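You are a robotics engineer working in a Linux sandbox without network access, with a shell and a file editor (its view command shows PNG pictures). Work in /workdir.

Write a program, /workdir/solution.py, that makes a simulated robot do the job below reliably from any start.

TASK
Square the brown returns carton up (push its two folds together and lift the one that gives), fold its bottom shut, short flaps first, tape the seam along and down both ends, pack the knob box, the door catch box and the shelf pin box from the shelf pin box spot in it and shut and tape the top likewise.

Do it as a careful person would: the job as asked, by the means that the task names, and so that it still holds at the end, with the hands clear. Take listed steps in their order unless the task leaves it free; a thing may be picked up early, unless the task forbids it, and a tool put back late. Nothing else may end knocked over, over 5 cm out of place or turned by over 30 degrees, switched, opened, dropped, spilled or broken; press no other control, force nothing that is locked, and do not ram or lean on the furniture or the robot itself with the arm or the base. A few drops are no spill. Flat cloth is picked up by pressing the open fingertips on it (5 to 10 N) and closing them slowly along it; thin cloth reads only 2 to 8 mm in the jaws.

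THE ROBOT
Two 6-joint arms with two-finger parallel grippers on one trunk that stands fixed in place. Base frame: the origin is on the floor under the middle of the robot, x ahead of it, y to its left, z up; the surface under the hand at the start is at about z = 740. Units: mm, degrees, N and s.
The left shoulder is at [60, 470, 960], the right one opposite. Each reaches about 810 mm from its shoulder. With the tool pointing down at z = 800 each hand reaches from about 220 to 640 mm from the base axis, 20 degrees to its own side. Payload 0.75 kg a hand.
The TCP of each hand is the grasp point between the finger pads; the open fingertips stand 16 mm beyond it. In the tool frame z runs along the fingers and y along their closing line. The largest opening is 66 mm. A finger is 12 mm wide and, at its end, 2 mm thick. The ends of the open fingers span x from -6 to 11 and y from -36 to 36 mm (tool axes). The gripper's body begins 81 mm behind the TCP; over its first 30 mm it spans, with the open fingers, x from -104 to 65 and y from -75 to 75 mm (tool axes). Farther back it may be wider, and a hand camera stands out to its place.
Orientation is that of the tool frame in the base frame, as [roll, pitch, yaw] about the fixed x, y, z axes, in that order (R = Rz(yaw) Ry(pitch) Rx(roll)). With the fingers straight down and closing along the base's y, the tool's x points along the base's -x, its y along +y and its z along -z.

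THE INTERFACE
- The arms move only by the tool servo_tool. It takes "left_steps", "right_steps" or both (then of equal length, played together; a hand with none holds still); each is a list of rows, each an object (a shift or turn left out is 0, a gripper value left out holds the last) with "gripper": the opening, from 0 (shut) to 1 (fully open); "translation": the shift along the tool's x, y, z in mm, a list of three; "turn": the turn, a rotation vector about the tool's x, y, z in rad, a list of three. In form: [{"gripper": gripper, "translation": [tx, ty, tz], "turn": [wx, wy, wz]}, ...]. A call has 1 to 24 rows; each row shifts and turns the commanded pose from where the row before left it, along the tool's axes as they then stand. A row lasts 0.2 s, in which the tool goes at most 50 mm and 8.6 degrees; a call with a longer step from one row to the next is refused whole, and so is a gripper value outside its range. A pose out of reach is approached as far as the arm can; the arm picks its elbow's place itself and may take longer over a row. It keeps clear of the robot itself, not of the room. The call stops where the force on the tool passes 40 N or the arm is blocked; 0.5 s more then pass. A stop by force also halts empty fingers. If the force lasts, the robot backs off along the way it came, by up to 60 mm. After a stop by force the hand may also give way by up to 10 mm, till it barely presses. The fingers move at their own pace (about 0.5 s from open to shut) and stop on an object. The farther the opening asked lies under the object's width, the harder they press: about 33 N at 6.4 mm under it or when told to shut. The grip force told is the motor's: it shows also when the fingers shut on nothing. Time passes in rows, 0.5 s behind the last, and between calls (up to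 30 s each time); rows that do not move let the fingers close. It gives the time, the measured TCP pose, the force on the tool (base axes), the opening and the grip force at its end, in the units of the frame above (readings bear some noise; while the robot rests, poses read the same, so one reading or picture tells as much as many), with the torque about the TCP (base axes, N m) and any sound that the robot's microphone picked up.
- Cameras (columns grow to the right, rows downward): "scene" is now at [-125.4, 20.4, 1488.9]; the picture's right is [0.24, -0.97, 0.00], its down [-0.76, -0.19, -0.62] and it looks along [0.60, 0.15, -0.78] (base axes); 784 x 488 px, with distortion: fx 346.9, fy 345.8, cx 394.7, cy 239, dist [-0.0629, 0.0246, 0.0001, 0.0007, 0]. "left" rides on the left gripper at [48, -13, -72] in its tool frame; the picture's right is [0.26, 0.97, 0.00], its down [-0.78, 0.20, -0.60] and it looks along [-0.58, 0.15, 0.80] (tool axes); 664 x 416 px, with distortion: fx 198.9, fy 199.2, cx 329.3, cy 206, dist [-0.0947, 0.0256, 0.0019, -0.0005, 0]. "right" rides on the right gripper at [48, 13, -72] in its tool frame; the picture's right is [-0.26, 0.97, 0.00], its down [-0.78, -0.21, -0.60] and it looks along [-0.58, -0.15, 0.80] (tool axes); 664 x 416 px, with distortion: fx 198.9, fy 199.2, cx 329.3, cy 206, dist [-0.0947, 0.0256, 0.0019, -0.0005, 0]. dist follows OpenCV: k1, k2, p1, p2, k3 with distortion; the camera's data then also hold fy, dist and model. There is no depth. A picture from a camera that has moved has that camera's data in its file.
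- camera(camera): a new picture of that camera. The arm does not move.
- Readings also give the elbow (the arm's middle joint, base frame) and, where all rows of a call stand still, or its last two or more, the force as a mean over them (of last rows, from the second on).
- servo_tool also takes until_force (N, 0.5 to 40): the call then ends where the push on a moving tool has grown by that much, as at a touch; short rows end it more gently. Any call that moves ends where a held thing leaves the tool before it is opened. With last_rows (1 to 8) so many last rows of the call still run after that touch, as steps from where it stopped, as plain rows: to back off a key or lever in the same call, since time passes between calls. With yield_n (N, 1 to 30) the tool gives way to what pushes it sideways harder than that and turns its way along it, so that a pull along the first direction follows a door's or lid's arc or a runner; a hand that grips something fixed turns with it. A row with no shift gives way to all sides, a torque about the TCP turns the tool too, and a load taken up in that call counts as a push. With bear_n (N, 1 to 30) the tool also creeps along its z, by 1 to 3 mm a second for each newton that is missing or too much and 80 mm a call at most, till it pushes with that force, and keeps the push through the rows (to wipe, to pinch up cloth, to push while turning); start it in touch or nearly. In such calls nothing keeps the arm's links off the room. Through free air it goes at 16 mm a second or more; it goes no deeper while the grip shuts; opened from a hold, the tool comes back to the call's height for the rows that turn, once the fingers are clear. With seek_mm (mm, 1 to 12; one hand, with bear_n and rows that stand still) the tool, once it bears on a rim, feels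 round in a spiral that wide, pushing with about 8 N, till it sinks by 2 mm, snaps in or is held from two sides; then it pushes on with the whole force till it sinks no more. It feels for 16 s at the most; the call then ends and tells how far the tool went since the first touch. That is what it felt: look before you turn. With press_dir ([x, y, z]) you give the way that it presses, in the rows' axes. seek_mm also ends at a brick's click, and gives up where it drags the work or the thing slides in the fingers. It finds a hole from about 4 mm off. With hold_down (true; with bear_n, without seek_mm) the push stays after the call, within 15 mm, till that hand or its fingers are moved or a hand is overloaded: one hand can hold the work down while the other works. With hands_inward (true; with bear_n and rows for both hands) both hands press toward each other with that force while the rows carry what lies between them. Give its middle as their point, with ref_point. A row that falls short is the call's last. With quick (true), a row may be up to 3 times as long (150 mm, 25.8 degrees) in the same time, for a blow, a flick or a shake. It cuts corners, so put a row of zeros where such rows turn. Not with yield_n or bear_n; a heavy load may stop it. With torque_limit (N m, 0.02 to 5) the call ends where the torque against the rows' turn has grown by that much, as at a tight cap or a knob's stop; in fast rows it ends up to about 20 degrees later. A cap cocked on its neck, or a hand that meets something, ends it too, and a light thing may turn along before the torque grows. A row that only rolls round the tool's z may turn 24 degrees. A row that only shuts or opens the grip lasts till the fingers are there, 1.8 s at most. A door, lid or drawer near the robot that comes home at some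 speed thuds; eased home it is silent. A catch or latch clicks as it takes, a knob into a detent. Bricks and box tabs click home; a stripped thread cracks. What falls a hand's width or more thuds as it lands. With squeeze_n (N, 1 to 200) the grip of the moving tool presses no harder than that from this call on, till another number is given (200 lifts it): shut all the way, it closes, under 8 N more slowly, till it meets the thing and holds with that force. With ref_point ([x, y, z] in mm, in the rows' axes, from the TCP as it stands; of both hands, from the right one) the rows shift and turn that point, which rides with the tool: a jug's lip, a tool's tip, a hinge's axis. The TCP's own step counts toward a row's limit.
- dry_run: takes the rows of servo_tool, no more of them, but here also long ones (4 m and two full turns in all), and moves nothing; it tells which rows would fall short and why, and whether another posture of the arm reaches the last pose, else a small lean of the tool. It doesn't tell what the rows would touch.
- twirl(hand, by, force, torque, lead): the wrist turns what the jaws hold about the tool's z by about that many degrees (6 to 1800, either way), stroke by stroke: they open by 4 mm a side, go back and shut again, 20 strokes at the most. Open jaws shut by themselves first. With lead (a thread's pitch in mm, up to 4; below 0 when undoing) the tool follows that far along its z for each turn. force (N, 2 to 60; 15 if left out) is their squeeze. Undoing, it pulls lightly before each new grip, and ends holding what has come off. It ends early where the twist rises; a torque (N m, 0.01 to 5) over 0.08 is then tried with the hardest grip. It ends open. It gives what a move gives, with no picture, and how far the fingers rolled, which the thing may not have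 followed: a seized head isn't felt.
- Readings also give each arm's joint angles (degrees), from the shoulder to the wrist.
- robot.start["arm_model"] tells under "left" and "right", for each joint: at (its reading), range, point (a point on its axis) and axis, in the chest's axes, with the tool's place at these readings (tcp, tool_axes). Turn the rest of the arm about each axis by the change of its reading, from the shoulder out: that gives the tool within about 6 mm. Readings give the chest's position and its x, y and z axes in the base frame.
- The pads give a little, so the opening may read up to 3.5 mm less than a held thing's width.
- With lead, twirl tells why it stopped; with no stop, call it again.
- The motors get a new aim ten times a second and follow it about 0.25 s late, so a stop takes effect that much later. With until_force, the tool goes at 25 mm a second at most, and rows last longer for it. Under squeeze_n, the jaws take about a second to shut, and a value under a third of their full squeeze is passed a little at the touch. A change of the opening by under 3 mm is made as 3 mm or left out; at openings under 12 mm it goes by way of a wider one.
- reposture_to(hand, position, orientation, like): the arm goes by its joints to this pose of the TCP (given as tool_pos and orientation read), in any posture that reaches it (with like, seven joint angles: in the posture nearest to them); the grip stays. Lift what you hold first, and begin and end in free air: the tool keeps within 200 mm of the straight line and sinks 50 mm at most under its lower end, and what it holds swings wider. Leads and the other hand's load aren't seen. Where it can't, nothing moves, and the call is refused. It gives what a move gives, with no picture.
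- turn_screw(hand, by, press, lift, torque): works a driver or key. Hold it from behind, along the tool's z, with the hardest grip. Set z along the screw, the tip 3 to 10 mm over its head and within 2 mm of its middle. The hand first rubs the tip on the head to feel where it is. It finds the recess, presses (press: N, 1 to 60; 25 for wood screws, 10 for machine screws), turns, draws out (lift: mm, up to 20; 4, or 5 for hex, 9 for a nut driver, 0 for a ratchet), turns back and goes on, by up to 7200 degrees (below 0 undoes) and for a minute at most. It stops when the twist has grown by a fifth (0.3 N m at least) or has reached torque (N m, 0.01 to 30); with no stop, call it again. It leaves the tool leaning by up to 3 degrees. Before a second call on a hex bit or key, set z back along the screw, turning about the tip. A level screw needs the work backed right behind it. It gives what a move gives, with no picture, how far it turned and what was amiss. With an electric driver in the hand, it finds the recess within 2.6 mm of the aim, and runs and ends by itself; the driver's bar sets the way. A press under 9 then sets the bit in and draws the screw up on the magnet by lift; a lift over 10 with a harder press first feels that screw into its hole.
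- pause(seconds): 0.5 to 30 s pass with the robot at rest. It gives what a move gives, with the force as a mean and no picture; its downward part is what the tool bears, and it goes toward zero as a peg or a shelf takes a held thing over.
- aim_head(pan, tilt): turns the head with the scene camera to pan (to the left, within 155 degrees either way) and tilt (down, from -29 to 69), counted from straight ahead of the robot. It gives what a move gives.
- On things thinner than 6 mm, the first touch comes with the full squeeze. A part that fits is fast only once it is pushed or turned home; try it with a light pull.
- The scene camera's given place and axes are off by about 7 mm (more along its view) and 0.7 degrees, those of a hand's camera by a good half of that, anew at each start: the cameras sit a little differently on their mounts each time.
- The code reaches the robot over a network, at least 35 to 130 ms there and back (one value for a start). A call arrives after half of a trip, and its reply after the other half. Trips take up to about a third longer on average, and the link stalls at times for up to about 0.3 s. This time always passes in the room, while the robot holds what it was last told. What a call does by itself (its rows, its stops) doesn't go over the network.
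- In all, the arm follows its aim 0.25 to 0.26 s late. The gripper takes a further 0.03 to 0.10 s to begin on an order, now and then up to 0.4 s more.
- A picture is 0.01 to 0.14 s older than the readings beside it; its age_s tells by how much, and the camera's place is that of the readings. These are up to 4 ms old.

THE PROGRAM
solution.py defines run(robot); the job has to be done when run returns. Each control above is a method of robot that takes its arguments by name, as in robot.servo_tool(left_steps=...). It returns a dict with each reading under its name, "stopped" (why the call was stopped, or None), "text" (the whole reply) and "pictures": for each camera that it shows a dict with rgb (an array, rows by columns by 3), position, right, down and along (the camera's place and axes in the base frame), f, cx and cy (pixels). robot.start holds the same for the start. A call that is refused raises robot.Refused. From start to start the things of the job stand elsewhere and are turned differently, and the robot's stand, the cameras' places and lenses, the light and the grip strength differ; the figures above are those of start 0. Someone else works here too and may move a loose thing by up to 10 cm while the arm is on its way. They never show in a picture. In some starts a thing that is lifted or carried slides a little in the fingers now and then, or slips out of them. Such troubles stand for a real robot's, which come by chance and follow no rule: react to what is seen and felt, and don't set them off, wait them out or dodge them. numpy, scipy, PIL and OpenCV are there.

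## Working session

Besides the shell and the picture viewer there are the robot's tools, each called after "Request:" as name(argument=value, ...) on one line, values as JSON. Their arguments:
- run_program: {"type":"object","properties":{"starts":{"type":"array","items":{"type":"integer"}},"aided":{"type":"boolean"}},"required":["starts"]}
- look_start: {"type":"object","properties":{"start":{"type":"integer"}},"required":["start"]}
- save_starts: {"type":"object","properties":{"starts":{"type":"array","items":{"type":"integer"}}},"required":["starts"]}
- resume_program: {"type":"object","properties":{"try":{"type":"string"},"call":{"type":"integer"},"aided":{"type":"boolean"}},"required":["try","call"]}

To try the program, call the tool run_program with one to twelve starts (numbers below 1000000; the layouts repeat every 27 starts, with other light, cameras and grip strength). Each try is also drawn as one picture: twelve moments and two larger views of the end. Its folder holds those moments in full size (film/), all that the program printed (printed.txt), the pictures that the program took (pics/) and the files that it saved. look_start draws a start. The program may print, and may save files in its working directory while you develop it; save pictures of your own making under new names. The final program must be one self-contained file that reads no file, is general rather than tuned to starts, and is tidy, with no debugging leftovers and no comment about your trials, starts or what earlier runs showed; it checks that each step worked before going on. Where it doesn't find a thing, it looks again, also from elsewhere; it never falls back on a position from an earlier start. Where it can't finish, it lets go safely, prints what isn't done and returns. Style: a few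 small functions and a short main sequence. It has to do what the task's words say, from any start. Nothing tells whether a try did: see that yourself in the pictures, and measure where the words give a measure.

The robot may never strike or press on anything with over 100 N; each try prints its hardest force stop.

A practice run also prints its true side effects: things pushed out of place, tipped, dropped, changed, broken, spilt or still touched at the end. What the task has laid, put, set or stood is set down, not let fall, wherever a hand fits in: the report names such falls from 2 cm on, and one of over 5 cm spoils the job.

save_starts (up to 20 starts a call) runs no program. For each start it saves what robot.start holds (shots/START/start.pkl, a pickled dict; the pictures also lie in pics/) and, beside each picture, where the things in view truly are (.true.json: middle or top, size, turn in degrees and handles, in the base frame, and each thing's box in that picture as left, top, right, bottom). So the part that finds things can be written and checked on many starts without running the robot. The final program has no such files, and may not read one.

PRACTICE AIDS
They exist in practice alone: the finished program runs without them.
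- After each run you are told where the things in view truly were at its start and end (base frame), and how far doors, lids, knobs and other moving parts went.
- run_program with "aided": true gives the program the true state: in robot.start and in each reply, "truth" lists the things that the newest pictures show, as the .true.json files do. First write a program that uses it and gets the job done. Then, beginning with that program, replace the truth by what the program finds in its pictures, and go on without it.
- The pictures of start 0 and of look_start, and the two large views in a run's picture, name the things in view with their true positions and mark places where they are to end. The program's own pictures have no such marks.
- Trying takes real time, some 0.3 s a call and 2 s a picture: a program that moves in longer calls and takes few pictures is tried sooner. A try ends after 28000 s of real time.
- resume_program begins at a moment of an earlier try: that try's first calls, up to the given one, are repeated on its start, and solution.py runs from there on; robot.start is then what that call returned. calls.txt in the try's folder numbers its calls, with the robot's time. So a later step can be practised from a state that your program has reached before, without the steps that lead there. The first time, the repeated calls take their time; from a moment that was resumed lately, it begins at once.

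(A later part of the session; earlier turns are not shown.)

```bash
cd /workdir/src; cat g_steps.py
```

```text
def leaning(toward, degrees):
    """Axes of a tool that points down with its body leaning toward a direction (or away, below 0)."""
    return axes(-Z, np.cross(Z, toward)) @ rot(Y, degrees)


def reaching(hand, point):
    """A tool pose for touching a point from above, leaning as far as the arm's reach needs."""
    away = (point - shoulder(hand)) * (1, 1, 0)
    return tip(point, leaning(away, -np.interp(np.linalg.norm(away), (480, 680), (10, 45))))


def outward(hand, degrees):
    """Axes of a tool that leans to its own side, with its bulkier side down."""
    return leaning(side(hand) * Y, degrees)


def by_hand(stages):
    return {hand: [stage[hand] for stage in stages] for hand in stages[0]}


def come_down(rig, goals, height, grip, check=confirm_carton):
    """Swing the hands over their goals, see that the thing is still there, and lower them."""
    rig.hover(goals, height, grip)
    check(rig)
    rig.go(goals, speed=110)


def drag(rig, spots, place, goal, force, check=confirm_carton):
    """Press the shut fingers on spots of a thing (in its own frame) and slide it to the goal."""
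    def touches(at):
        return {hand: reaching(hand, apply(at, spot)) for hand, spot in spots.items()}

    height = TABLE + 90 + max(spot[2] for spot in spots.values())
    come_down(rig, {hand: shifted(T, 12 * Z) for hand, T in touches(place).items()}, height, 0, check)
    rig.go(touches(place), speed=30)
    rig.stay(*spots, push=dict.fromkeys(spots, -force * Z))
    rig.go(by_hand([touches(between(place, goal, share)) for share in np.linspace(0, 1, 7)[1:]]), speed=90, settle=2)
    rig.rest(*spots, height=height)


def box_grasp(name, place):
    """The left hand's pose for holding a box by its long sides, leaning a little toward the shoulder."""
    away = X * np.sign(place[:3, 0] @ (place[:3, 3] - shoulder("left")))
    return place @ tip((BOXES[name][2] - 18) * Z, leaning(away, -12))


def pick_box(rig, name, place):
    rig.hover({"left": box_grasp(name, place)}, 850, grip=1)
    rig.go({"left": shifted(box_grasp(name, place), 50 * Z)}, speed=110, settle=1)
    place = confirm_box(rig, name, place)
    grasp = box_grasp(name, place)
    rig.go({"left": [shifted(grasp, 35 * Z), grasp]}, speed=60)
    rig.stay("left", grip=0, squeeze_n=14, settle=4)
    if not BOXES[name][2] - 5 < rig.width("left") < BOXES[name][1] + 7:
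        rig.stay("left", grip=1)
        raise Trouble(f"the {name} is not in the hand")
    rig.put_down["left"] = lambda: set_box(rig, name, place)
    rig.nudge({"left": 48 * Z}, speed=80)


def set_box(rig, name, goal, height=815):
    """Carry the held box at this height, set it down on the goal and lift the fingers clear of it."""
    release = box_grasp(name, goal)
    rig.go({"left": [raised(rig.arms["left"].wanted, height), raised(release, height)]}, speed=130, settle=2)
    rig.go({"left": shifted(release, 15 * Z)}, speed=90)
    rig.go({"left": release}, speed=30)
    rig.stay("left", grip=min(rig.width("left") + 7, 66) / 66)
    del rig.put_down["left"]
    rig.nudge({"left": -35 * release[:3, 2]}, speed=60)


def clear_table(rig):
    """Line the boxes up at the table's left end, to make room for the carton."""
    for _ in range(6):
        places = {name: find_box(rig, name) for name in BOXES}
        astray = [name for name in BOXES if not is_parked(places[name])]
        if not astray:
            return
        name = min(astray, key=lambda name: np.linalg.norm(places[name][:3, 3] - shoulder("left")))
        place = places.pop(name)
        far = (place[:3, 3] - shoulder("left")) * (1, 1, 0)
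        if np.linalg.norm(far) > 550:
            drag(rig, {"left": (0, 0, BOXES[name][2])}, place, shifted(place, 500 * unit(far) - far), 4,
                 lambda rig: confirm_box(rig, name, place))
        else:
            pick_box(rig, name, place)
            set_box(rig, name, max(SLOTS, key=lambda slot: min(gap(slot, other)[0] for other in places.values())))
            rig.rest("left", height=850)


def is_parked(place):
    return min(gap(place, slot)[0] for slot in SLOTS) < 20


def folds(sleeve, angle, spread=0, rise=0):
    """Tool poses at the sleeve's two folds when it is opened by this angle; the right jaws straddle theirs."""
    c, s = np.cos(np.radians(angle)), np.sin(np.radians(angle))
    left = vec(120 + spread, 0, 4.5 + max(spread - 5, 0) / 2)
    right = vec(-120 - (170 + spread) * c, 0, 4 + rise + (170 + spread) * s)
    return {"left": tip(apply(sleeve, left), rot(X, 15 * max(c, 0) - 45) @ DOWN, -2),
            "right": tip(apply(sleeve, right), rot(X, 25) @ DOWN, -12)}


def squeeze(force, slope=0):
    return {hand: side(hand) * force * vec(0, -1, slope) for hand in HANDS}


def start_folds(rig, sleeve, rise):
    """Push the flat sleeve's folds together till one gives; if none does, lay it down again."""
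    rig.stay(*HANDS, push=squeeze(7))
    rig.go(folds(sleeve, 12, 0, rise), speed=40, push=squeeze(8, 0.07))
    for force in (13, 19, 25):
        rig.stay(*HANDS, push=squeeze(force, 0.08))
        if has_buckled(rig, sleeve):
            return True
    rig.go(folds(sleeve, 2, 0, rise), speed=40, push=squeeze(6))
    rig.go(folds(sleeve, 2, 14, 8), speed=40, push=squeeze(0))
    rig.rest(*HANDS, height=850)
    return False


def open_sleeve(rig, sleeve, angle):
    """Keep pushing the two folds together and lift the right one till the walls stand upright."""
    for stage, force in ((20, 10), (30, 6), (45, 4), (60, 4), (75, 3), (90, 3)):
        if stage > angle:
            c, s = np.cos(np.radians(stage)), np.sin(np.radians(stage))
            moved = sleeve @ pose(((sleeve[1, 3] - TURNING_PLACE[1, 3]) * (c / np.cos(np.radians(angle)) - 1), 0, 0))
            rig.go(folds(moved, stage), speed=60, push=squeeze(force, 170 * s / (240 + 170 * c)))
    return moved


def fetch_sleeve(rig):
    """Slide the flat sleeve to where both hands reach its folds; tell its place and by how much it is opened."""
    for _ in range(5):
        sleeve, angle = find_sleeve(rig)
        if angle > 12 or is_near(sleeve, SQUARING_PLACE, 25, 5):
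            return sleeve, min(angle, 85) if angle > 8 else 2
        drag(rig, {"left": (95, 40, 6), "right": (-230, 0, 13)}, sleeve, SQUARING_PLACE, 6)
    raise Trouble("the carton does not stay where it is put")


def break_in_folds(rig, sleeve):
    """Lean the sleeve well past square for a while, so that it stays square when it springs back."""
    def lead(angle, press, spread=0):
        c, s = np.cos(np.radians(angle)), np.sin(np.radians(angle))
        rig.go({"right": folds(sleeve, angle, spread)["right"]}, speed=40,
               push={"right": press * vec(0, c, -s) + (press > 0) * vec(0, s, c)})

    lead(90, 10)
    rig.nudge({"left": vec(0, 25, 20)})
    rig.nudge({"left": vec(0, 150, 120)})
    for angle, press in ((100, 10), (110, 8), (120, 6), (130, 4), (139, 3)):
        lead(angle, press)
    rig.call("pause", seconds=3)
    for angle in (125, 115, 105, 95, 85):
        lead(angle, 0, 0 if angle > 110 else 8)
    lead(75, 0, 45)
    rig.rest(*HANDS, height=1000)


def square_up(rig):
    """A flat sleeve gives only to a push right on its creases, so the fingertip is tried at several heights."""
    for rise in (1, 3.5, -1.5):
        sleeve, angle = fetch_sleeve(rig)
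        come_down(rig, folds(sleeve, angle, 14, 8), 830 + 170 * np.sin(np.radians(angle)), {"left": 0, "right": 24 / 66})
        rig.go(by_hand([folds(sleeve, angle, spread, rise - angle // 8) for spread in (5, -1)]), speed=30)
        if angle > 8 or start_folds(rig, sleeve, rise):
            break_in_folds(rig, open_sleeve(rig, sleeve, angle))
            return


def turn_over(rig, middle, goal, rolls):
    """Clamp the carton squarely by its end walls, roll it and set it down."""
    def clamp(at, roll, spread=0):
        R = at[:3, :3] @ rot(X, roll)
        tilts = {hand: rot(at[:3, 1], -side(hand) * np.interp(at[2, 3], (812, 915), (7, 0))) for hand in HANDS}
        return {hand: tip(apply(at, (side(hand) * (124 + spread), 0, 0)), tilts[hand] @ R @ leaning(side(hand) * X, 90))
                for hand in HANDS}

    come_down(rig, clamp(middle, rolls[0], 20), 960, grip=0.45)
    rig.go(clamp(middle, rolls[0]), speed=40)
    rig.stay(*HANDS, push=squeeze(14))
    way = [clamp(raised(between(middle, goal, share), 915), np.interp(share, (0, 1), rolls))
           for share in np.linspace(0, 1, 7)]
    rig.go(by_hand(way + [clamp(shifted(goal, 12 * Z), rolls[1])]), speed=80)
    rig.go(clamp(goal, rolls[1]), speed=30)
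    rig.nudge({hand: 16 * side(hand) * Y for hand in HANDS}, speed=40)
    rig.rest(*HANDS, height=990)


def stand_up(rig):
    sleeve, angle = find_sleeve(rig)
    turn_over(rig, sleeve @ pose((-85 * np.cos(np.radians(angle)), 0, 87)), shifted(TURNING_PLACE, 136 * Z), (-90, 0))


def tow(rig, place, rim, bend, goal):
    """Pinch the near long flap, which is bent in by so many degrees, and pull the carton to the goal."""
    pinch = pose((-30, 87, rim), rot(X, bend)) @ tip(58 * Z, leaning(X, -18))
    above = pinch @ pose((0, 0, -45))
    come_down(rig, {"right": place @ above}, TABLE + rim + 130, grip=0.8)
    rig.go({"right": place @ pinch}, speed=60)
    rig.stay("right", grip=0, squeeze_n=200, settle=4)
    rig.go({"right": [between(place, goal, share) @ pinch for share in np.linspace(0, 1, 7)[1:]]}, speed=80, spin=20)
    rig.stay("right", grip=0.8)
    rig.go({"right": goal @ above})
    rig.rest("right", height=TABLE + rim + 130)


def slide(rig, rim, goal, slack=1, shut=False):
    """Bring the standing carton to the goal and tell where exactly it stands."""
    for _ in range(4):
        place, flaps = find_carton(rig, rim, shut)
        if is_near(place, goal, 11 * slack, 4 * slack):
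            return place
        if max(flaps[::2]) > 68:
            drag(rig, {"left": (85, 45, rim + 4), "right": (-85, -45, rim + 4)}, place, goal, 5)
        else:
            tow(rig, place, rim, flaps[0], goal)
    raise Trouble("the carton does not stay where it is put")


def bend_flaps(rig, place, rim, ways_out, tools, angle, radius, press):
    """Bend two opposite flaps in (or out, below 0) and hold them there, so that they spring back only part way.

    Tell which hands were kept from getting down that far.
    """
    def touches(a, clearance=4):
        c, s = np.cos(np.radians(a)), np.sin(np.radians(a))
        off = np.sign(angle) * clearance
        return {hand: tip(apply(place, out + unit(out) * (off * c - radius * s) + (rim + radius * c + off * s) * Z),
                          tools[hand]) for hand, out in ways_out.items()}

    come_down(rig, touches(0, 60 if angle > 0 else 25), 975, grip=0)
    rig.go(by_hand([touches(a) for a in np.linspace(0, angle, 10)]), speed=55)
    rig.stay(*tools, push=dict.fromkeys(tools, -press * Z))
    rig.call("pause", seconds=10)
    kept_up = [hand for hand in tools if rig.at(hand)[2, 3] > rig.arms[hand].wanted[2, 3] + 15]
    rig.go(by_hand([touches(a) for a in np.linspace(angle, angle / 3, 5)]), speed=60,
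           push=dict.fromkeys(tools, np.zeros(3)))
    rig.rest(*tools, height=TABLE + rim + 125)
    return kept_up


def splay_flaps(rig):
    """Bend the long top flaps a little outward, so that the hand finds its way between them."""
    bend_flaps(rig, slide(rig, TOP_UP, TURNING_PLACE), TOP_UP, {hand: -87 * side(hand) * Y for hand in HANDS},
               {hand: outward(hand, 35) for hand in HANDS}, -68, 60, 0)


def fold_short_flaps(rig, rim):
    """The hands only just fit between the long flaps; one that lands on a flap's edge tries again a little aside."""
    place, hands = slide(rig, rim, TURNING_PLACE), HANDS
    for aside in (0, -9, 9):
        hands = bend_flaps(rig, place @ pose(aside * Y), rim - 4, {hand: 122 * side(hand) * X for hand in hands},
                           {hand: outward(hand, 10) for hand in hands}, 154, 40, 0)
        if not hands:
            return
    raise Trouble("a short flap does not go down")


def fold_long_flaps(rig, rim):
    place = slide(rig, rim, TAPING_PLACE)
    tools = {"left": place[:3, :3] @ leaning(1.1 * X - Y, 40), "right": place[:3, :3] @ leaning(-Y, -35)}
    bend_flaps(rig, place, rim, {hand: -87 * side(hand) * Y for hand in HANDS}, tools, 90, 58, 6)


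def gun_roll(place, degrees):
    """The right hand's pose on the gun when that is rolled about the edge that it lies on."""
    edge = pose((141, -62, -29))
    return place @ edge @ pose(axes=rot(X, degrees)) @ inv(edge) @ GUN_GRASP


def handy(place, most, reach):
    """The gun's place, turned about its grasp to between 10 and most degrees off the arm and drawn within reach."""
    grasp = place @ GUN_GRASP
    away = (grasp[:3, 3] - shoulder("right")) * (1, 1, 0)
    angle = -np.degrees(np.arctan2(away @ place[:3, 1], away @ place[:3, 0]))
    grasp = shifted(grasp, min(0, reach - np.linalg.norm(away)) * unit(away))
    return grasp @ pose(axes=rot(Z, angle - np.clip(angle, 10, most))) @ inv(GUN_GRASP)


def take_gun(rig, place):
    """Grip the gun, slide it to where the arm can lift it, and roll it up so that it does not twist in the jaws."""
    rig.hover({"right": handy(place, 180, 999) @ GUN_GRASP}, 870, grip=1)
    place = handy(confirm_gun(rig, place), 180, 999)
    rig.go({"right": [shifted(gun_roll(place, 0), 60 * Z), gun_roll(place, 0)]}, speed=80)
    rig.stay("right", grip=0, squeeze_n=200, settle=4)
    if abs(rig.width("right") - 22) > 5:
        rig.stay("right", grip=1)
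        raise Trouble("the tape gun is not in the hand")
    rig.gun_home = place if rig.gun_home is None else rig.gun_home
    rig.put_down["right"] = lambda: put_gun(rig)
    rolls = [gun_roll(handy(place, 26, 335), a) for a in range(0, 56, 11)]
    rig.go({"right": rolls}, speed=80, spin=20, push={"right": 2.5 * Z})
    rig.go({"right": shifted(rolls[-1], 200 * Z)}, speed=100)
    rig.go({"right": GUN_WAY}, speed=200, spin=36)
    rig.anchor("right", WRIST_BACK)


def put_gun(rig):
    if rig.arms["right"].q[4] < 0:
        rig.go({"right": [vec(50, -10, 100, 0, -20, -10), WRIST_BACK]}, speed=200, spin=36, push={"right": 2.5 * Z})
        rig.anchor("right", GUN_WAY[-1])
        rig.go({"right": GUN_WAY[::-1]}, speed=200, spin=36)
    rolls = [gun_roll(handy(rig.gun_home, 26, 335), a) for a in range(55, -1, -11)]
    rig.go({"right": posture("right", shifted(rolls[0], 200 * Z))}, speed=200, spin=36, push={"right": 2.5 * Z})
    rig.go({"right": shifted(rolls[0], 5 * Z)}, speed=100)
    rig.go({"right": rolls[1:] + [gun_roll(rig.gun_home, 0)]}, speed=80, spin=20, push={"right": np.zeros(3)})
    rig.stay("right", grip=1)
    del rig.put_down["right"]
    rig.gun_home = None
    rig.rest("right", height=900)


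def tape_seam(rig, rim):
    """Hold the long flaps shut and run the gun's roller up one end, along the seam and down the other end."""
    def gun(along, height, pitch):
        R = rot(Y, pitch) @ rot(X, -90)
        return top @ pose(vec(along, 0, height) - R @ ROLLER, R) @ grasp

    def roll(along, height, pitch, forward, up, speed=40):
        rig.go({"right": gun(along, height, pitch)}, speed=speed, push={"right": forward * top[:3, 0] + up * Z})

    top = slide(rig, rim, TAPING_PLACE) @ pose((0, 0, rim + 2))
    gun_place = find_gun(rig)
    straddle = top @ tip(vec(40, 0, 5), leaning(-X, -35))
    come_down(rig, {"left": shifted(straddle, 60 * Z)}, straddle[2, 3] + 100, grip=1)
    rig.go({"left": straddle}, speed=40)
    rig.stay("left", push={"left": -14 * Z})
    take_gun(rig, gun_place)
    rig.carton = rig.carton._replace(bends=(0, 90, 90, 90, 90))
    top, grasp = confirm_carton(rig) @ pose((0, 0, rim + 2)), GUN_GRASP
    rig.go({"right": posture("right", raised(gun(-165, 40, 60), 1090), 1)}, speed=200, spin=36)
    grasp = gun_in_hand(rig)
    rig.arms["right"].bearing = apply(inv(grasp), ROLLER)
    roll(-160, 20, 50, 0, 2, 90)
    roll(-152, -44, 30, 0, 2, 60)
    roll(-136, -44, 30, 11, 2)
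    roll(-136, 0, 21, 11, 3.5, 25)
    roll(-148, 5, 25, 0, 2)
    roll(-146, 38, 55, 0, 2)
    grasp = gun_in_hand(rig)
    roll(-106, 32, 100, 0, 2.5)
    roll(-106, 13, 100, 0, -7)
    roll(-106, 28, 100, 0, 2.5)
    roll(-95, 24, 100, 0, 2.5)
    roll(-95, 13, 100, 0, -7)
    roll(-70, 13, 100, 1.5, -7)
    side_hold = top @ tip(vec(25, -68, 5), leaning(Y - 0.45 * X, -42))
    rig.nudge({"left": 25 * top[:3, 0] + 50 * Z}, grip=0)
    rig.go({"left": [shifted(side_hold, 40 * top[:3, 0] + 45 * Z), shifted(side_hold, 35 * Z)]})
    rig.go({"left": side_hold}, speed=50)
    rig.stay("left", push={"left": -16 * Z})
    roll(114, 13, 102, 1.5, -7)
    rig.stay("left", push={"left": 4 * top[:3, 0] - 16 * Z})
    roll(124, 13, 106, 1.5, -3)
    roll(132, 24, 118, 0, 2.5)
    roll(148, 15, 140, 0, 2)
    grasp = gun_in_hand(rig)
    roll(150, 2, 164, 0, 2)
    roll(139, 4, 164, -11, 2)
    roll(139, -34, 154, -11, 0, 25)
    roll(152, -38, 140, 0, 2)
    roll(230, -32, 120, 0, 2.5)
    roll(200, 260 - rim, 125, 0, 2.5, 100)
    rig.arms["right"].bearing = FINGERTIPS
    rig.nudge({"left": 50 * Z})
    rig.nudge({"left": vec(0, 300, 60)})
    rig.rest("left")
    put_gun(rig)


def turn_top_up(rig):
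    roll, middle = find_turned_carton(rig)
    if roll == 0:
        middle = shifted(slide(rig, BOTTOM_UP, TURNING_PLACE, 1.7, shut=True), TURNED_HEIGHTS[0] * Z)
    if roll != -180:
        turn_over(rig, middle, shifted(TURNING_PLACE, (TURNED_HEIGHTS[-180] + 2) * Z),
                  (roll, -180) if roll > -180 else (-180, -90))


def pack(rig, name):
    place = slide(rig, TOP_UP, TURNING_PLACE, slack=1.7)
    box = find_box(rig, name)
    pick_box(rig, name, box)
    rig.nudge({"left": min(285 - box[1, 3], 0) * Y}, speed=110)  # away from the table's edge
    confirm_carton(rig)
    set_box(rig, name, place @ PACKING[name], 970)
    rig.packed.append(name)
    rig.rest("left", height=970)
```

```bash
cd /workdir/src; cat h_main.py
```

```text
def is_surveyed(rig):
    return rig.agreement > 0.3


def is_clear(rig):
    return all(is_parked(find_box(rig, name)) for name in BOXES)


def is_square(rig):
    return find_sleeve(rig)[1] > 80


def is_standing(rig):
    pic = rig.look()
    return fit_carton(pic, BOTTOM_UP).score > fit_sleeve(pic).score


def short_flaps_are_in(rig, rim):
    """They are partly hidden then, so ask whether the picture is explained about as well with them folded."""
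    pic = rig.look()
    free = fit_carton(pic, rim)
    bends = [(76, 100) if n in (2, 4) else (bend, bend) for n, bend in enumerate(free.bends)]
    return fit(pic, free.shape, free.place, (3, 3, 0, 0, 0, 1), bends).score > free.score - 55


def long_flaps_are_in(rig, rim):
    return min(find_carton(rig, rim)[1][::2]) > 35


def is_taped(rig, rim):
    """Whether tape runs along the whole seam and down the near end and, as the right hand sees it, the far end."""
    place = find_carton(rig, rim, shut=True)[0]
    seam, end = [(along, rim + 2) for along in range(-110, 111, 20)], vec(*((124, rim - down) for down in (12, 26, 40)))
    return (tape_tint(rig.look(), place, [*seam, *end]).min() > 0.11
            and tape_tint(rig.look_from("right", BEYOND_CARTON), place, end * (-1, 1)).min() > 0.25)


def is_top_up(rig):
    return find_turned_carton(rig)[0] == -180


def is_splayed(rig):
    return max(find_carton(rig, TOP_UP)[1][::2]) < -12


def is_packed(rig, name):
    """Whether the left hand's camera sees the box in the carton."""
    place = rig.carton.place
    pic = rig.look_from("left", OVER_CARTON)
    spot = colour_spot(pic, HUES[name], place[:2, 3] - (60, 80), place[:2, 3] + (60, 80), TABLE + 55)
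    found = fit(pic, box_shape(BOXES[name]), pose(spot - 28 * Z), (60, 60, 22, 0, 0, 105), BOX_WAYS, 8000)
    return found.support > 0.7 if name in rig.packed else found.support > 1.2 and has_box_colour(pic, name, found.place)


STEPS = [
    ("measure the arms and cameras", survey, is_surveyed),
    ("make room on the table", clear_table, is_clear),
    ("square the carton up", square_up, is_square),
    ("stand it bottom up", stand_up, is_standing),
    ("fold the short bottom flaps", fold_short_flaps, short_flaps_are_in, BOTTOM_UP),
    ("fold the long bottom flaps", fold_long_flaps, long_flaps_are_in, BOTTOM_UP),
    ("tape the bottom", tape_seam, is_taped, BOTTOM_UP),
    ("turn it top up", turn_top_up, is_top_up),
    ("spread the long top flaps", splay_flaps, is_splayed),
    *((f"pack the {name}", pack, is_packed, name) for name in BOXES),
    ("fold the short top flaps", fold_short_flaps, short_flaps_are_in, TOP_UP),
    ("fold the long top flaps", fold_long_flaps, long_flaps_are_in, TOP_UP),
    ("tape the top", tape_seam, is_taped, TOP_UP),
]


def recover(rig, hand):
    """Put down what the hand carries, or let go of what it pinches, and bring it to rest."""
    arm = rig.arms[hand]
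    arm.restart(rig.reply)
    if hand in rig.put_down and rig.width(hand) > 15:
        rig.nudge({hand: np.clip(1090 - arm.wanted[2, 3], 0, 220 if hand == "left" else 120) * Z}, speed=80)
        rig.anchor(hand, arm.q)
        rig.put_down[hand]()
    elif 1.5 < rig.width(hand) < 15:
        rig.stay(hand, grip=0.6)
    rig.put_down.pop(hand, None)
    with suppress(Trouble):
        while arm.wanted[2, 3] < 1035:
            rig.nudge({hand: 45 * Z})
    if arm.q[4] > 0:
        with suppress(Trouble):
            rig.rest(hand)
    rig.anchor(hand, REST[hand])


def attempt(rig, what, step, check, *arguments):
    """Carry a step out, several times if need be, and tell whether it has worked."""
    for _ in range(4):
        try:
            step(rig, *arguments)
        except Trouble as trouble:
            print(f"{what}: {trouble}")
            for hand in HANDS:
                with suppress(Trouble):
                    recover(rig, hand)
        with suppress(Trouble):
            if not rig.put_down and check(rig, *arguments):
                return True
    return False


def run(robot):
    rig = Rig(robot)
    for number, step in enumerate(STEPS):
        if not attempt(rig, *step):
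            print("Not done:", "; ".join(what for what, *_ in STEPS[number:]))
            return
    print("The carton is packed and taped.")
```

```bash
cd /workdir/src; cat c_cam.py d_survey.py e_fit.py f_find.py
```

```text
def lens(pic):
    return np.array([[pic["f"], 0, pic["cx"]], [0, pic["fy"], pic["cy"]], [0, 0, 1]]), np.asarray(pic["dist"], float)


def told_pose(pic):
    R = np.column_stack([pic["right"], pic["down"], pic["along"]])
    return pose(pic["position"], Rotation.from_matrix(R).as_matrix())


def sight(pic, pixels):
    """Unit rays through these pixels, in the camera's frame."""
    flat = cv2.undistortPointsIter(np.asarray(pixels, float).reshape(-1, 1, 2), *lens(pic), None, None,
                                   (cv2.TERM_CRITERIA_COUNT, 30, 0)).reshape(-1, 2)
    rays = np.column_stack([flat, np.ones(len(flat))])
    return rays / np.linalg.norm(rays, axis=1, keepdims=True)


def project(pic, points):
    local = (np.asarray(points, float) - pic["pose"][:3, 3]) @ pic["pose"][:3, :3]
    x, y = np.clip(np.moveaxis(local[..., :2], -1, 0) / np.maximum(local[..., 2], 1), -2.5, 2.5)
    k1, k2, p1, p2, k3 = pic["dist"]
    r2 = x * x + y * y
    gain = 1 + r2 * (k1 + r2 * (k2 + r2 * k3))
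    return np.stack([pic["cx"] + pic["f"] * (x * gain + 2 * p1 * x * y + p2 * (r2 + 2 * x * x)),
                     pic["cy"] + pic["fy"] * (y * gain + 2 * p2 * x * y + p1 * (r2 + 2 * y * y))], -1)


def on_level(pic, pixels, height):
    rays = sight(pic, pixels) @ pic["pose"][:3, :3].T
    eye = pic["pose"][:3, 3]
    return eye + rays * ((height - eye[2]) / rays[:, 2:])


def true_pose(pic, offsets, camera_error):
    """Where the camera really was, given its arm's joint offsets and its error on its mount."""
    if pic["camera"] not in HANDS:
        return pic["told"] @ camera_error
    return chain(pic["camera"], pic["joints"] + offsets)[0] @ pic["mount"] @ camera_error


def features(pic, view):
    """Rays and descriptors of a picture's keypoints, found after turning it to a view that all pictures share."""
    def rays(u, v):
        return np.stack([u - 500, v - 500, np.full_like(u, 1.25 * pic["f"])], -1) @ view.T

    pixels = project(pic, pic["pose"][:3, 3] + rays(*np.mgrid[:1000., :1000.][::-1])).astype(np.float32)
    grey = cv2.cvtColor(pic["rgb"], cv2.COLOR_RGB2GRAY)
    turned, seen = (cv2.remap(image, pixels, None, cv2.INTER_CUBIC) for image in (grey, np.ones_like(grey)))
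    sift = cv2.SIFT_create(contrastThreshold=0.012, enable_precise_upscale=True)
    points = {point.pt: point for point in sift.detect(turned, cv2.erode(seen, np.ones((15, 15))))}
    points = sorted((point for point in points.values() if point.size < 16), key=lambda point: -point.response)[:1200]
    for point in points:
        point.angle = 0
    if len(points) < 10:
        return np.zeros((0, 3)), np.zeros((0, 128))
    points, marks = sift.compute(turned, points)
    found = rays(*np.array([point.pt for point in points]).T) @ pic["pose"][:3, :3]
    return found / np.linalg.norm(found, axis=1, keepdims=True), np.sqrt(marks / marks.sum(1, keepdims=True))


def matches(pics):
    """Rows of two pictures' numbers and their rays to one and the same point."""
    rows = []
    for view in (DOWN, axes(X - 0.2 * Z, -Z)):
        found = [features(pic, view) for pic in pics]
        for i, j in combinations([n for n in range(len(pics)) if len(found[n][0])], 2):
            unlike = 1 - found[i][1] @ found[j][1].T
            best, (first, second) = unlike.argmin(1), np.partition(unlike, 1)[:, :2].T
            sure = np.flatnonzero((first < 0.5 * second) & (unlike.argmin(0)[best] == np.arange(len(best))))
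            rows += [(i, j, *found[i][0][n], *found[j][0][best[n]]) for n in sure[::len(sure) // 60 + 1]]
    return np.array(rows)


def ray_misses(pics, pairs, errors):
    """By how many degrees each pair of rays fails to meet, given the joint offsets and camera errors."""
    cameras = np.array([true_pose(pic, *errors[pic["camera"]]) for pic in pics])
    A, B = cameras[pairs[:, 0].astype(int)], cameras[pairs[:, 1].astype(int)]
    a, b = np.einsum("nij,nj->ni", A[:, :3, :3], pairs[:, 2:5]), np.einsum("nij,nj->ni", B[:, :3, :3], pairs[:, 5:])
    across_a, across_b = np.cross(B[:, :3, 3] - A[:, :3, 3], np.stack([a, b]))
    return np.degrees((across_a * b).sum(1) / np.sqrt((across_a ** 2 + across_b ** 2).sum(1)))


def fit_errors(pics, pairs):
    """The joint offsets and camera errors that make the matched rays meet, and the share of them that then do."""
    def errors(x):
        return {camera: (row[:6] * (0.7, 0.5, 0.5, 2, 2, 2), pose(6 * row[6:9], turn(slack * row[9:])))
                for camera, row, slack in zip(CAMERAS, x.reshape(3, 12), (0.004, 0.004, 0.01))}

    def residuals(x, scale):
        misses = ray_misses(pics, pairs, errors(x)) / scale
        return np.r_[misses / np.sqrt(1 + misses ** 2), x]

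    x = np.zeros(36)
    for scale in (4, 1.5, 0.5, 0.2):
        x = least_squares(residuals, x, args=(scale,), method="lm", max_nfev=300, ftol=1e-5).x
    return errors(x), np.mean(np.abs(ray_misses(pics, pairs, errors(x))) < 0.2)


def survey(rig):
    """Measure the joints' offsets and the cameras' mounting errors from pictures of the room."""
    rig.call("aim_head", **HEAD)
    rig.rest(*HANDS)
    pics = [rig.look()]
    for q in SURVEY_POSTURES:
        rig.go(dict.fromkeys(HANDS, vec(*q)), speed=215, spin=36, settle=2)
        pics += [rig.look(hand) for hand in HANDS]
    rig.rest(*HANDS)
    errors, rig.agreement = fit_errors(pics, matches(pics))
    rig.camera_errors = {camera: errors[camera][1] for camera in CAMERAS}
    for hand in HANDS:
        rig.arms[hand].offsets = errors[hand][0]
        rig.anchor(hand, REST[hand])


SURVEY_POSTURES = ((60, 0, 55, -30, 75, 115), (-15, 15, 70, 80, 105, 115), (-20, -45, 125, 70, 75, 50),
                   (40, 0, 125, 90, 25, -10), (5, -30, 140, 65, 35, -105), (30, 15, 75, -10, 70, -45),
                   (60, -10, 135, -55, 25, 0), (65, 25, 125, -90, 95, 45))


def blur(image, sigma):
    return cv2.GaussianBlur(image, (0, 0), sigma)


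def lookup(image, pixels):
    values = cv2.remap(image, pixels.reshape(len(pixels), -1, 2).astype(np.float32), None, cv2.INTER_LINEAR)
    return values.reshape(pixels.shape[:-1] + image.shape[2:])


def edge_field(pic):
    """For each pixel, how clearly an edge runs through it, as a vector at twice the edge's angle."""
    tones = blur(np.log(pic["rgb"] + np.float32(25)), 0.6)
    gx, gy = (cv2.Sobel(tones, -1, dx, 1 - dx, scale=1 / 8) for dx in (1, 0))
    contrast = blur((gx * gx + gy * gy).mean(2), 3) + 1e-4
    return np.dstack([(gy * gy - gx * gx).mean(2), (-2 * gx * gy).mean(2)]) / contrast[..., None]


def unhidden(eye, points, panels):
    """Which points (tries by points) the eye sees past the rectangular panels."""
    seen, rays = np.ones(points.shape[:2], bool), (points - eye).astype(np.float32)
    for panel in panels:
        u, v = panel[:, 1] - panel[:, 0], panel[:, 3] - panel[:, 0]
        frame = np.stack([w / (w * w).sum(1, keepdims=True) for w in (u, v, np.cross(u, v))], 2).astype(np.float32)
        start, way = (eye - panel[:, :1]).astype(np.float32) @ frame, rays @ frame
        share = -start[..., 2:] / (way[..., 2:] + 1e-12)
        inside = np.abs(start[..., :2] + share * way[..., :2] - 0.5) < 0.5
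        seen &= ~(inside[..., 0] & inside[..., 1] & (share[..., 0] < 0.997))
    return seen


def crowding(pixels, middles, ways, seen):
    """How many visible sides of the outlines run along each piece, so that an edge counts only once."""
    corners = pixels[:, :, ::6]
    sides = (np.roll(corners, -1, 2) - corners).reshape(len(pixels), -1, 1) + 1e-6
    local = (middles[:, None] - corners.reshape(sides.shape)) * (1 / sides)
    there = np.take_along_axis(seen.reshape(len(seen), -1, 6), np.clip(6 * local.real, 0, 5).astype(int), 2)
    there &= (np.abs(local.real - 0.5) < 0.5) & (np.abs((ways[:, None] * (np.abs(sides) / sides)).imag) < 0.35)
    return np.maximum((there * np.clip(1.6 - np.abs(local.imag) * np.abs(sides) / 2.5, 0, 1)).sum(1), 1)


def outline_score(pic, field, outlines):
    """How much edge lies under the visible parts of each try's outlines, and how long those are in pixels."""
    steps = [np.repeat(np.roll(line, -1, 1) - line, 24 // line.shape[1], 1) * line.shape[1] / 24 for line in outlines]
    starts = [line[:, :1] + np.cumsum(step, 1) - step for line, step in zip(outlines, steps)]
    seen = unhidden(pic["pose"][:3, 3], np.hstack(starts) + np.hstack(steps) / 2,
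                    [line for line in outlines if line.shape[1] == 4])
    pixels = (project(pic, np.stack(starts, 1)) @ (1, 1j)).astype(np.complex64)
    pieces = (np.roll(pixels, -1, 2) - pixels).reshape(seen.shape) + 1e-6
    middles, ways = pixels.reshape(seen.shape) + pieces / 2, pieces / np.abs(pieces)
    edges = lookup(field, np.stack([middles.real, middles.imag], -1)) @ (1, 1j)
    lengths = seen * (edges != 0) * np.abs(pieces) / crowding(pixels, middles, ways, seen)
    return (lengths * (edges / ways ** 2).real).sum(1), lengths.sum(1) + 1


def fit(pic, shape, guess, slack, bends=(), tries=1500):
    """Lay a shape's outlines on the picture's edges; their mean support runs from 0 to about 2.

    The pose is sought within slack (x, y, z, roll, pitch, yaw) of the guess, and each bend within its (low, high).
    """
    def measure(values, sigma):
        values = values.reshape(-1, len(low))
        R = guess[:3, :3] @ Rotation.from_rotvec(values[:, 3:6], degrees=True).as_matrix()
        origins = apply(guess, values[:, None, :3])
        return outline_score(pic, fields[sigma],
                             [corners @ R.transpose(0, 2, 1) + origins for corners in shape(*values[:, 6:].T)])

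    def score(values, sigma):
        support, length = measure(values, sigma)
        return (support - 0.55 / max(sigma, 1) ** 2 * length).reshape(values.shape[:-1])

    field, chance = edge_field(pic), np.random.default_rng(pic["rgb"].sum())
    fields = {sigma: blur(field, sigma) for sigma in (4, 3, 2, 1.2, 0.6)}
    low, high = np.array([(-s, s) for s in slack] + list(bends), float).T
    pace = np.r_[2, 2, 2, 1, 1, 1, np.full(len(low) - 6, 1.5)]
    best = chance.uniform(low, high, (tries, len(low)))
    scores = np.concatenate([score(some, 4) for some in np.array_split(best, tries // 250)])
    for share, sigma, rounds in ((25, 3, 4), (70, 2, 6), (250, 1.2, 10), (750, 0.6, 14)):
        best = best[np.argsort(-scores)[:tries // share + 2]]
        for _ in range(rounds):
            size = (len(best), 8 + 150 // len(best), len(low))
            kin = best[:, None] + sigma * pace * chance.standard_t(1.5, size) * (chance.random(size) < 0.45)
            kin = np.where(chance.random(size) < 0.08, chance.uniform(low, high, size), np.clip(kin, low, high))
            kin[:, 0] = best
            marks = np.concatenate([score(some, sigma) for some in np.array_split(kin, len(kin) // 40 + 1)])
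            best, scores = kin[np.arange(len(kin)), marks.argmax(1)], marks.max(1)
    values = best[scores.argmax()]
    return Sighting(shape, guess @ pose(values[:3], turn(np.radians(values[3:6]))), values[6:], scores.max(),
                    np.divide(*measure(values, 0.6))[0])


def outline(*corners):
    numbers = np.stack(np.broadcast_arrays(*(number for corner in corners for number in corner)), -1)
    return numbers.reshape(-1, len(corners), 3).astype(float)


def walls(corners, low, high):
    return [outline((*a, low), (*b, low), (*b, high), (*a, high)) for a, b in zip(corners, corners[1:] + corners[:1])]


def ring(x, y, z, radius):
    angles, radius = np.radians(np.arange(0, 360, 15)), radius / np.cos(np.radians(7.5))
    return outline(*((x + radius * np.cos(a), y + radius * np.sin(a), z) for a in angles))


def box_shape(size):
    """A box that lies flat or tipped on a long side, with its label toward one side or the other."""
    def shape(facing, tipped):
        x, y, z = size[0] / 2, np.where(tipped > 0, size[2], size[1]) / 2, np.where(tipped > 0, size[1], size[2])
        corners = [(x, y), (-x, y), (-x, -y), (x, -y)]
        label = outline(*((0.94 * a, 0.66 * b - 0.26 * y * np.sign(facing), z) for a, b in corners))
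        return walls(corners, 0, z) + [outline(*((a, b, z) for a, b in corners)), label]
    return shape


def roll_shape():
    return [ring(*HUB, 54), ring(*HUB, 38)]


def gun_shape(pic, place):
    """The tape gun's roll, hub and roller, and its handle's silhouette as this picture would show it at that place."""
    across = unit(np.cross(X, apply(inv(place), pic["pose"][:3, 3]) - (0, -17, 0)))
    _, y, z = np.sign(across) * (0, 4, 10) + 7 * across
    handle = outline((-156, y - 17, z), (-22, y - 17, z), (-22, -y - 17, -z), (-156, -y - 17, -z))
    return lambda: roll_shape() + [ring(*ROLLER[:2], 26, 12), handle]


def sleeve_shape(angle):
    """The carton lying on one long wall and opened by this angle, with the creases of its flaps."""
    c, s = np.cos(np.radians(angle)), np.sin(np.radians(angle))
    half, height = 120 + 2 * s, 8 + 169 * s
    folds = [(half, 6 - 4 * s), (half - 170 * c, height), (-half - 170 * c, height), (-half, 2)]
    return [line[..., (0, 2, 1)] for line in walls(folds, -136, 136) + walls(folds, -50, 50)[:2]]


def carton_shape(rim):
    """The standing carton, skewed by an angle, with its near, right, far and left flap each bent in by one."""
    def shape(skew, *flaps):
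        lean = 88 * np.sin(np.radians(skew))
        corners = [(123 + lean, 88), (-123 + lean, 88), (-123 - lean, -88), (123 - lean, -88)]
        panels = walls(corners, 0, rim)
        for wall, inward, drop, bend in zip(panels[:4], (-Y, X, Y, -X), (0, 4, 0, 4), np.radians(flaps)):
            hinge = 0.987 * wall[:, 2:] + 0.013 * wall[:, :1:-1] - drop * Z
            reach = np.outer(np.sin(bend), 86 * inward + 2 * Z) + np.outer(np.cos(bend), 85 * Z)
            panels.append(np.hstack([hinge, hinge[:, ::-1] + reach[:, None]]))
        return panels
    return shape


def turned_shape(roll):
    """The carton with its bottom taped and its top flaps open, rolled from bottom up about its middle."""
    def shape(*flaps):
        panels = carton_shape(TOP_UP)(0 * flaps[0], *flaps)
        bottom = np.stack([wall[:, 0] for wall in panels[:4]], 1)
        panels += [bottom, bottom * (1, 24 / 88, 1)]
        return [(panel - TURNED_HEIGHTS[-180] * Z) @ rot(X, 180 + roll).T for panel in panels]
    return shape


def colour_spot(pic, hue, low, high, height):
    """The place on the table, between two corners, that shows most of a strong hue (its middle and spread)."""
    places = np.stack(np.meshgrid(*map(np.arange, low, high, (3, 3)), [height], indexing="ij"), -1)[:, :, 0]
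    hsv = cv2.cvtColor(lookup(pic["rgb"], project(pic, places)) + np.float32(8), cv2.COLOR_RGB2HSV)
    likeness = blur(np.exp(-(((hsv[..., 0] - hue[0] + 180) % 360 - 180) / hue[1]) ** 2) * hsv[..., 1] ** 4, 5)
    return places.reshape(-1, 3)[likeness.argmax()]


def search(rig, what, locate):
    """Look for a thing with the head camera; if it is not seen well, look again with the head turned."""
    for pan, tilt in ((0, 0), (14, 4), (-14, 4)):
        if pan:
            rig.call("aim_head", pan=HEAD["pan"] + pan, tilt=HEAD["tilt"] + tilt)
        found = locate(rig.look())
        if pan:
            rig.call("aim_head", **HEAD)
        if found.support > 0.75:
            return found
    raise Trouble(f"the {what} is not to be seen")


def find_box(rig, name):
    def locate(pic):
        spot = colour_spot(pic, HUES[name], (190, -150), (740, 470), TABLE + 25)
        rough = fit(pic, box_shape(BOXES[name]), placed(*spot[:2], 0), (62, 62, 0, 0, 0, 105), BOX_WAYS, 5000)
        return fit(pic, rough.shape, rough.place, (16, 22, 0, 0, 0, 7), BOX_WAYS, 3000)

    return search(rig, name, locate).place


def find_gun(rig):
    def locate(pic):
        guess = pose(colour_spot(pic, HUES["tape gun"], (190, -780), (760, -250), TABLE + 29), rot(Z, 10))
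        return fit(pic, gun_shape(pic, guess), guess @ pose(30 * X), (120, 90, 0, 0, 0, 75), tries=8000)

    return search(rig, "tape gun", locate).place


def fit_sleeve(pic):
    return max((fit(pic, sleeve_shape, placed(430, -20, 90), (230, 170, 0, 0, 0, 45), [angles], 9000)
                for angles in ((1, 4), (4, 105))), key=lambda found: found.score)


def fit_carton(pic, rim, shut=False):
    bends = [(-2, 2)] + [(90, 90)] * 4 if shut else [(-10, 10)] + [(-45, 72), (-8, 98)] * 2
    return fit(pic, carton_shape(rim), placed(405, -30, 110), (150, 115, 0, 0, 0, 45), bends, 12000)


def find_sleeve(rig):
    """Where the lying carton is, and by how much it is opened."""
    rig.carton = search(rig, "carton", fit_sleeve)
    return rig.carton.place, rig.carton.bends[0]


def find_carton(rig, rim, shut=False):
    """Where the standing carton is, and by how much its near, right, far and left flap are bent in."""
    rig.carton = search(rig, "carton", lambda pic: fit_carton(pic, rim, shut))
    return rig.carton.place, rig.carton.bends[1:]


def find_turned_carton(rig):
    """How far the carton with its shut bottom is rolled from bottom up, and where its middle is."""
    def locate(pic):
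        return max((fit(pic, shape, shifted(placed(405, -30, 110), TURNED_HEIGHTS[roll] * Z), (150, 115, 0, 0, 0, 45),
                        [(-7, 7)] * 4, 5000) for shape, roll in rolls.items()),
                   key=lambda found: found.score * found.support)

    rolls = {turned_shape(roll): roll for roll in TURNED_HEIGHTS}
    rig.carton = search(rig, "carton", locate)
    return rolls[rig.carton.shape], rig.carton.place


def confirm(pic, what, shape, place, bends=(), reach=(105, 105, 30), least=0.5):
    """Tell where exactly a thing is, just before it is touched, unless someone has moved it."""
    near, far = (fit(pic, shape, place, (x, y, 0, 0, 0, yaw), bends, 4000) for x, y, yaw in ((12, 10, 8), reach))
    if near.support < least or far.support > 1.22 * near.support and not is_near(far.place, near.place, 10, 6):
        raise Trouble(f"the {what} has been moved")
    return near.place


def has_box_colour(pic, name, place):
    """Whether a box at this place, held against the white of its label, has the colour of the one named."""
    corners = project(pic, apply(place, np.hstack(box_shape(BOXES[name])(0, 0))[0]))
    inside = cv2.fillConvexPoly(np.zeros(pic["rgb"].shape[:2]), cv2.convexHull(corners.round().astype(np.int32)), 1)
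    colours = pic["rgb"][cv2.erode(inside, np.ones((5, 5))) > 0] + 1.0
    if len(colours) < 50:
        return False
    white = colours[colours.min(1) >= np.percentile(colours.min(1), 85)].mean(0)
    return np.argmax(colours.mean(0) / white) == round(HUES[name][0] / 120)


def confirm_carton(rig):
    shape, place, bends = rig.carton[:3]
    return confirm(rig.look(), "carton", shape, place, list(zip(bends, bends)))


def confirm_box(rig, name, place):
    return confirm(rig.look("left"), name, box_shape(BOXES[name]), place, BOX_WAYS, (65, 16, 10), 0.78)


def confirm_gun(rig, place):
    pic = rig.look("right")
    return confirm(pic, "tape gun", gun_shape(pic, place), place)


def gun_in_hand(rig):
    """The hand's pose in the frame of the gun that it holds, which may have slid and turned between the pads."""
    pic, place = rig.look("right"), rig.at("right") @ inv(GUN_GRASP)
    found = fit(pic, roll_shape, place, (25, 4, 15, 2, 15, 0), tries=3000)
    for reach in (5, 3, 1.5):
        found = fit(pic, roll_shape, found.place, reach * vec(1, 0.9, 1, 0.45, 1, 0), tries=3000)
    if found.support < 0.7:
        raise Trouble("the tape gun is not in the hand")
    slip = inv(place) @ found.place
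    return inv(pose(slip[:3, 3] * (1, 0, 1), turn(rotvec(slip[:3, :3]) * Y))) @ GUN_GRASP


def has_buckled(rig, sleeve):
    """Whether the flat carton, lifted by one fold, has begun to open and is not just tilted like a plank."""
    halfway = sleeve @ pose(4 * Z, rot(Y, 2))
    return fit(rig.look(), sleeve_shape, halfway, (15, 15, 5, 0, 2.5, 4), [(1, 18)]).bends[0] > 8


def tape_tint(pic, place, spots):
    """How much more amber than the card on both sides each spot (along, height) on the carton's middle line looks."""
    points = [[(along, across, height) for across in (-7, 7, -62, 62)] for along, height in spots]
    warmth = np.log(lookup(blur(np.float32(pic["rgb"]), 1), project(pic, apply(place, points))) + 5) @ (2, -1, -1)
    return warmth[:, :2].min(1) - warmth[:, 2:].mean(1)
```

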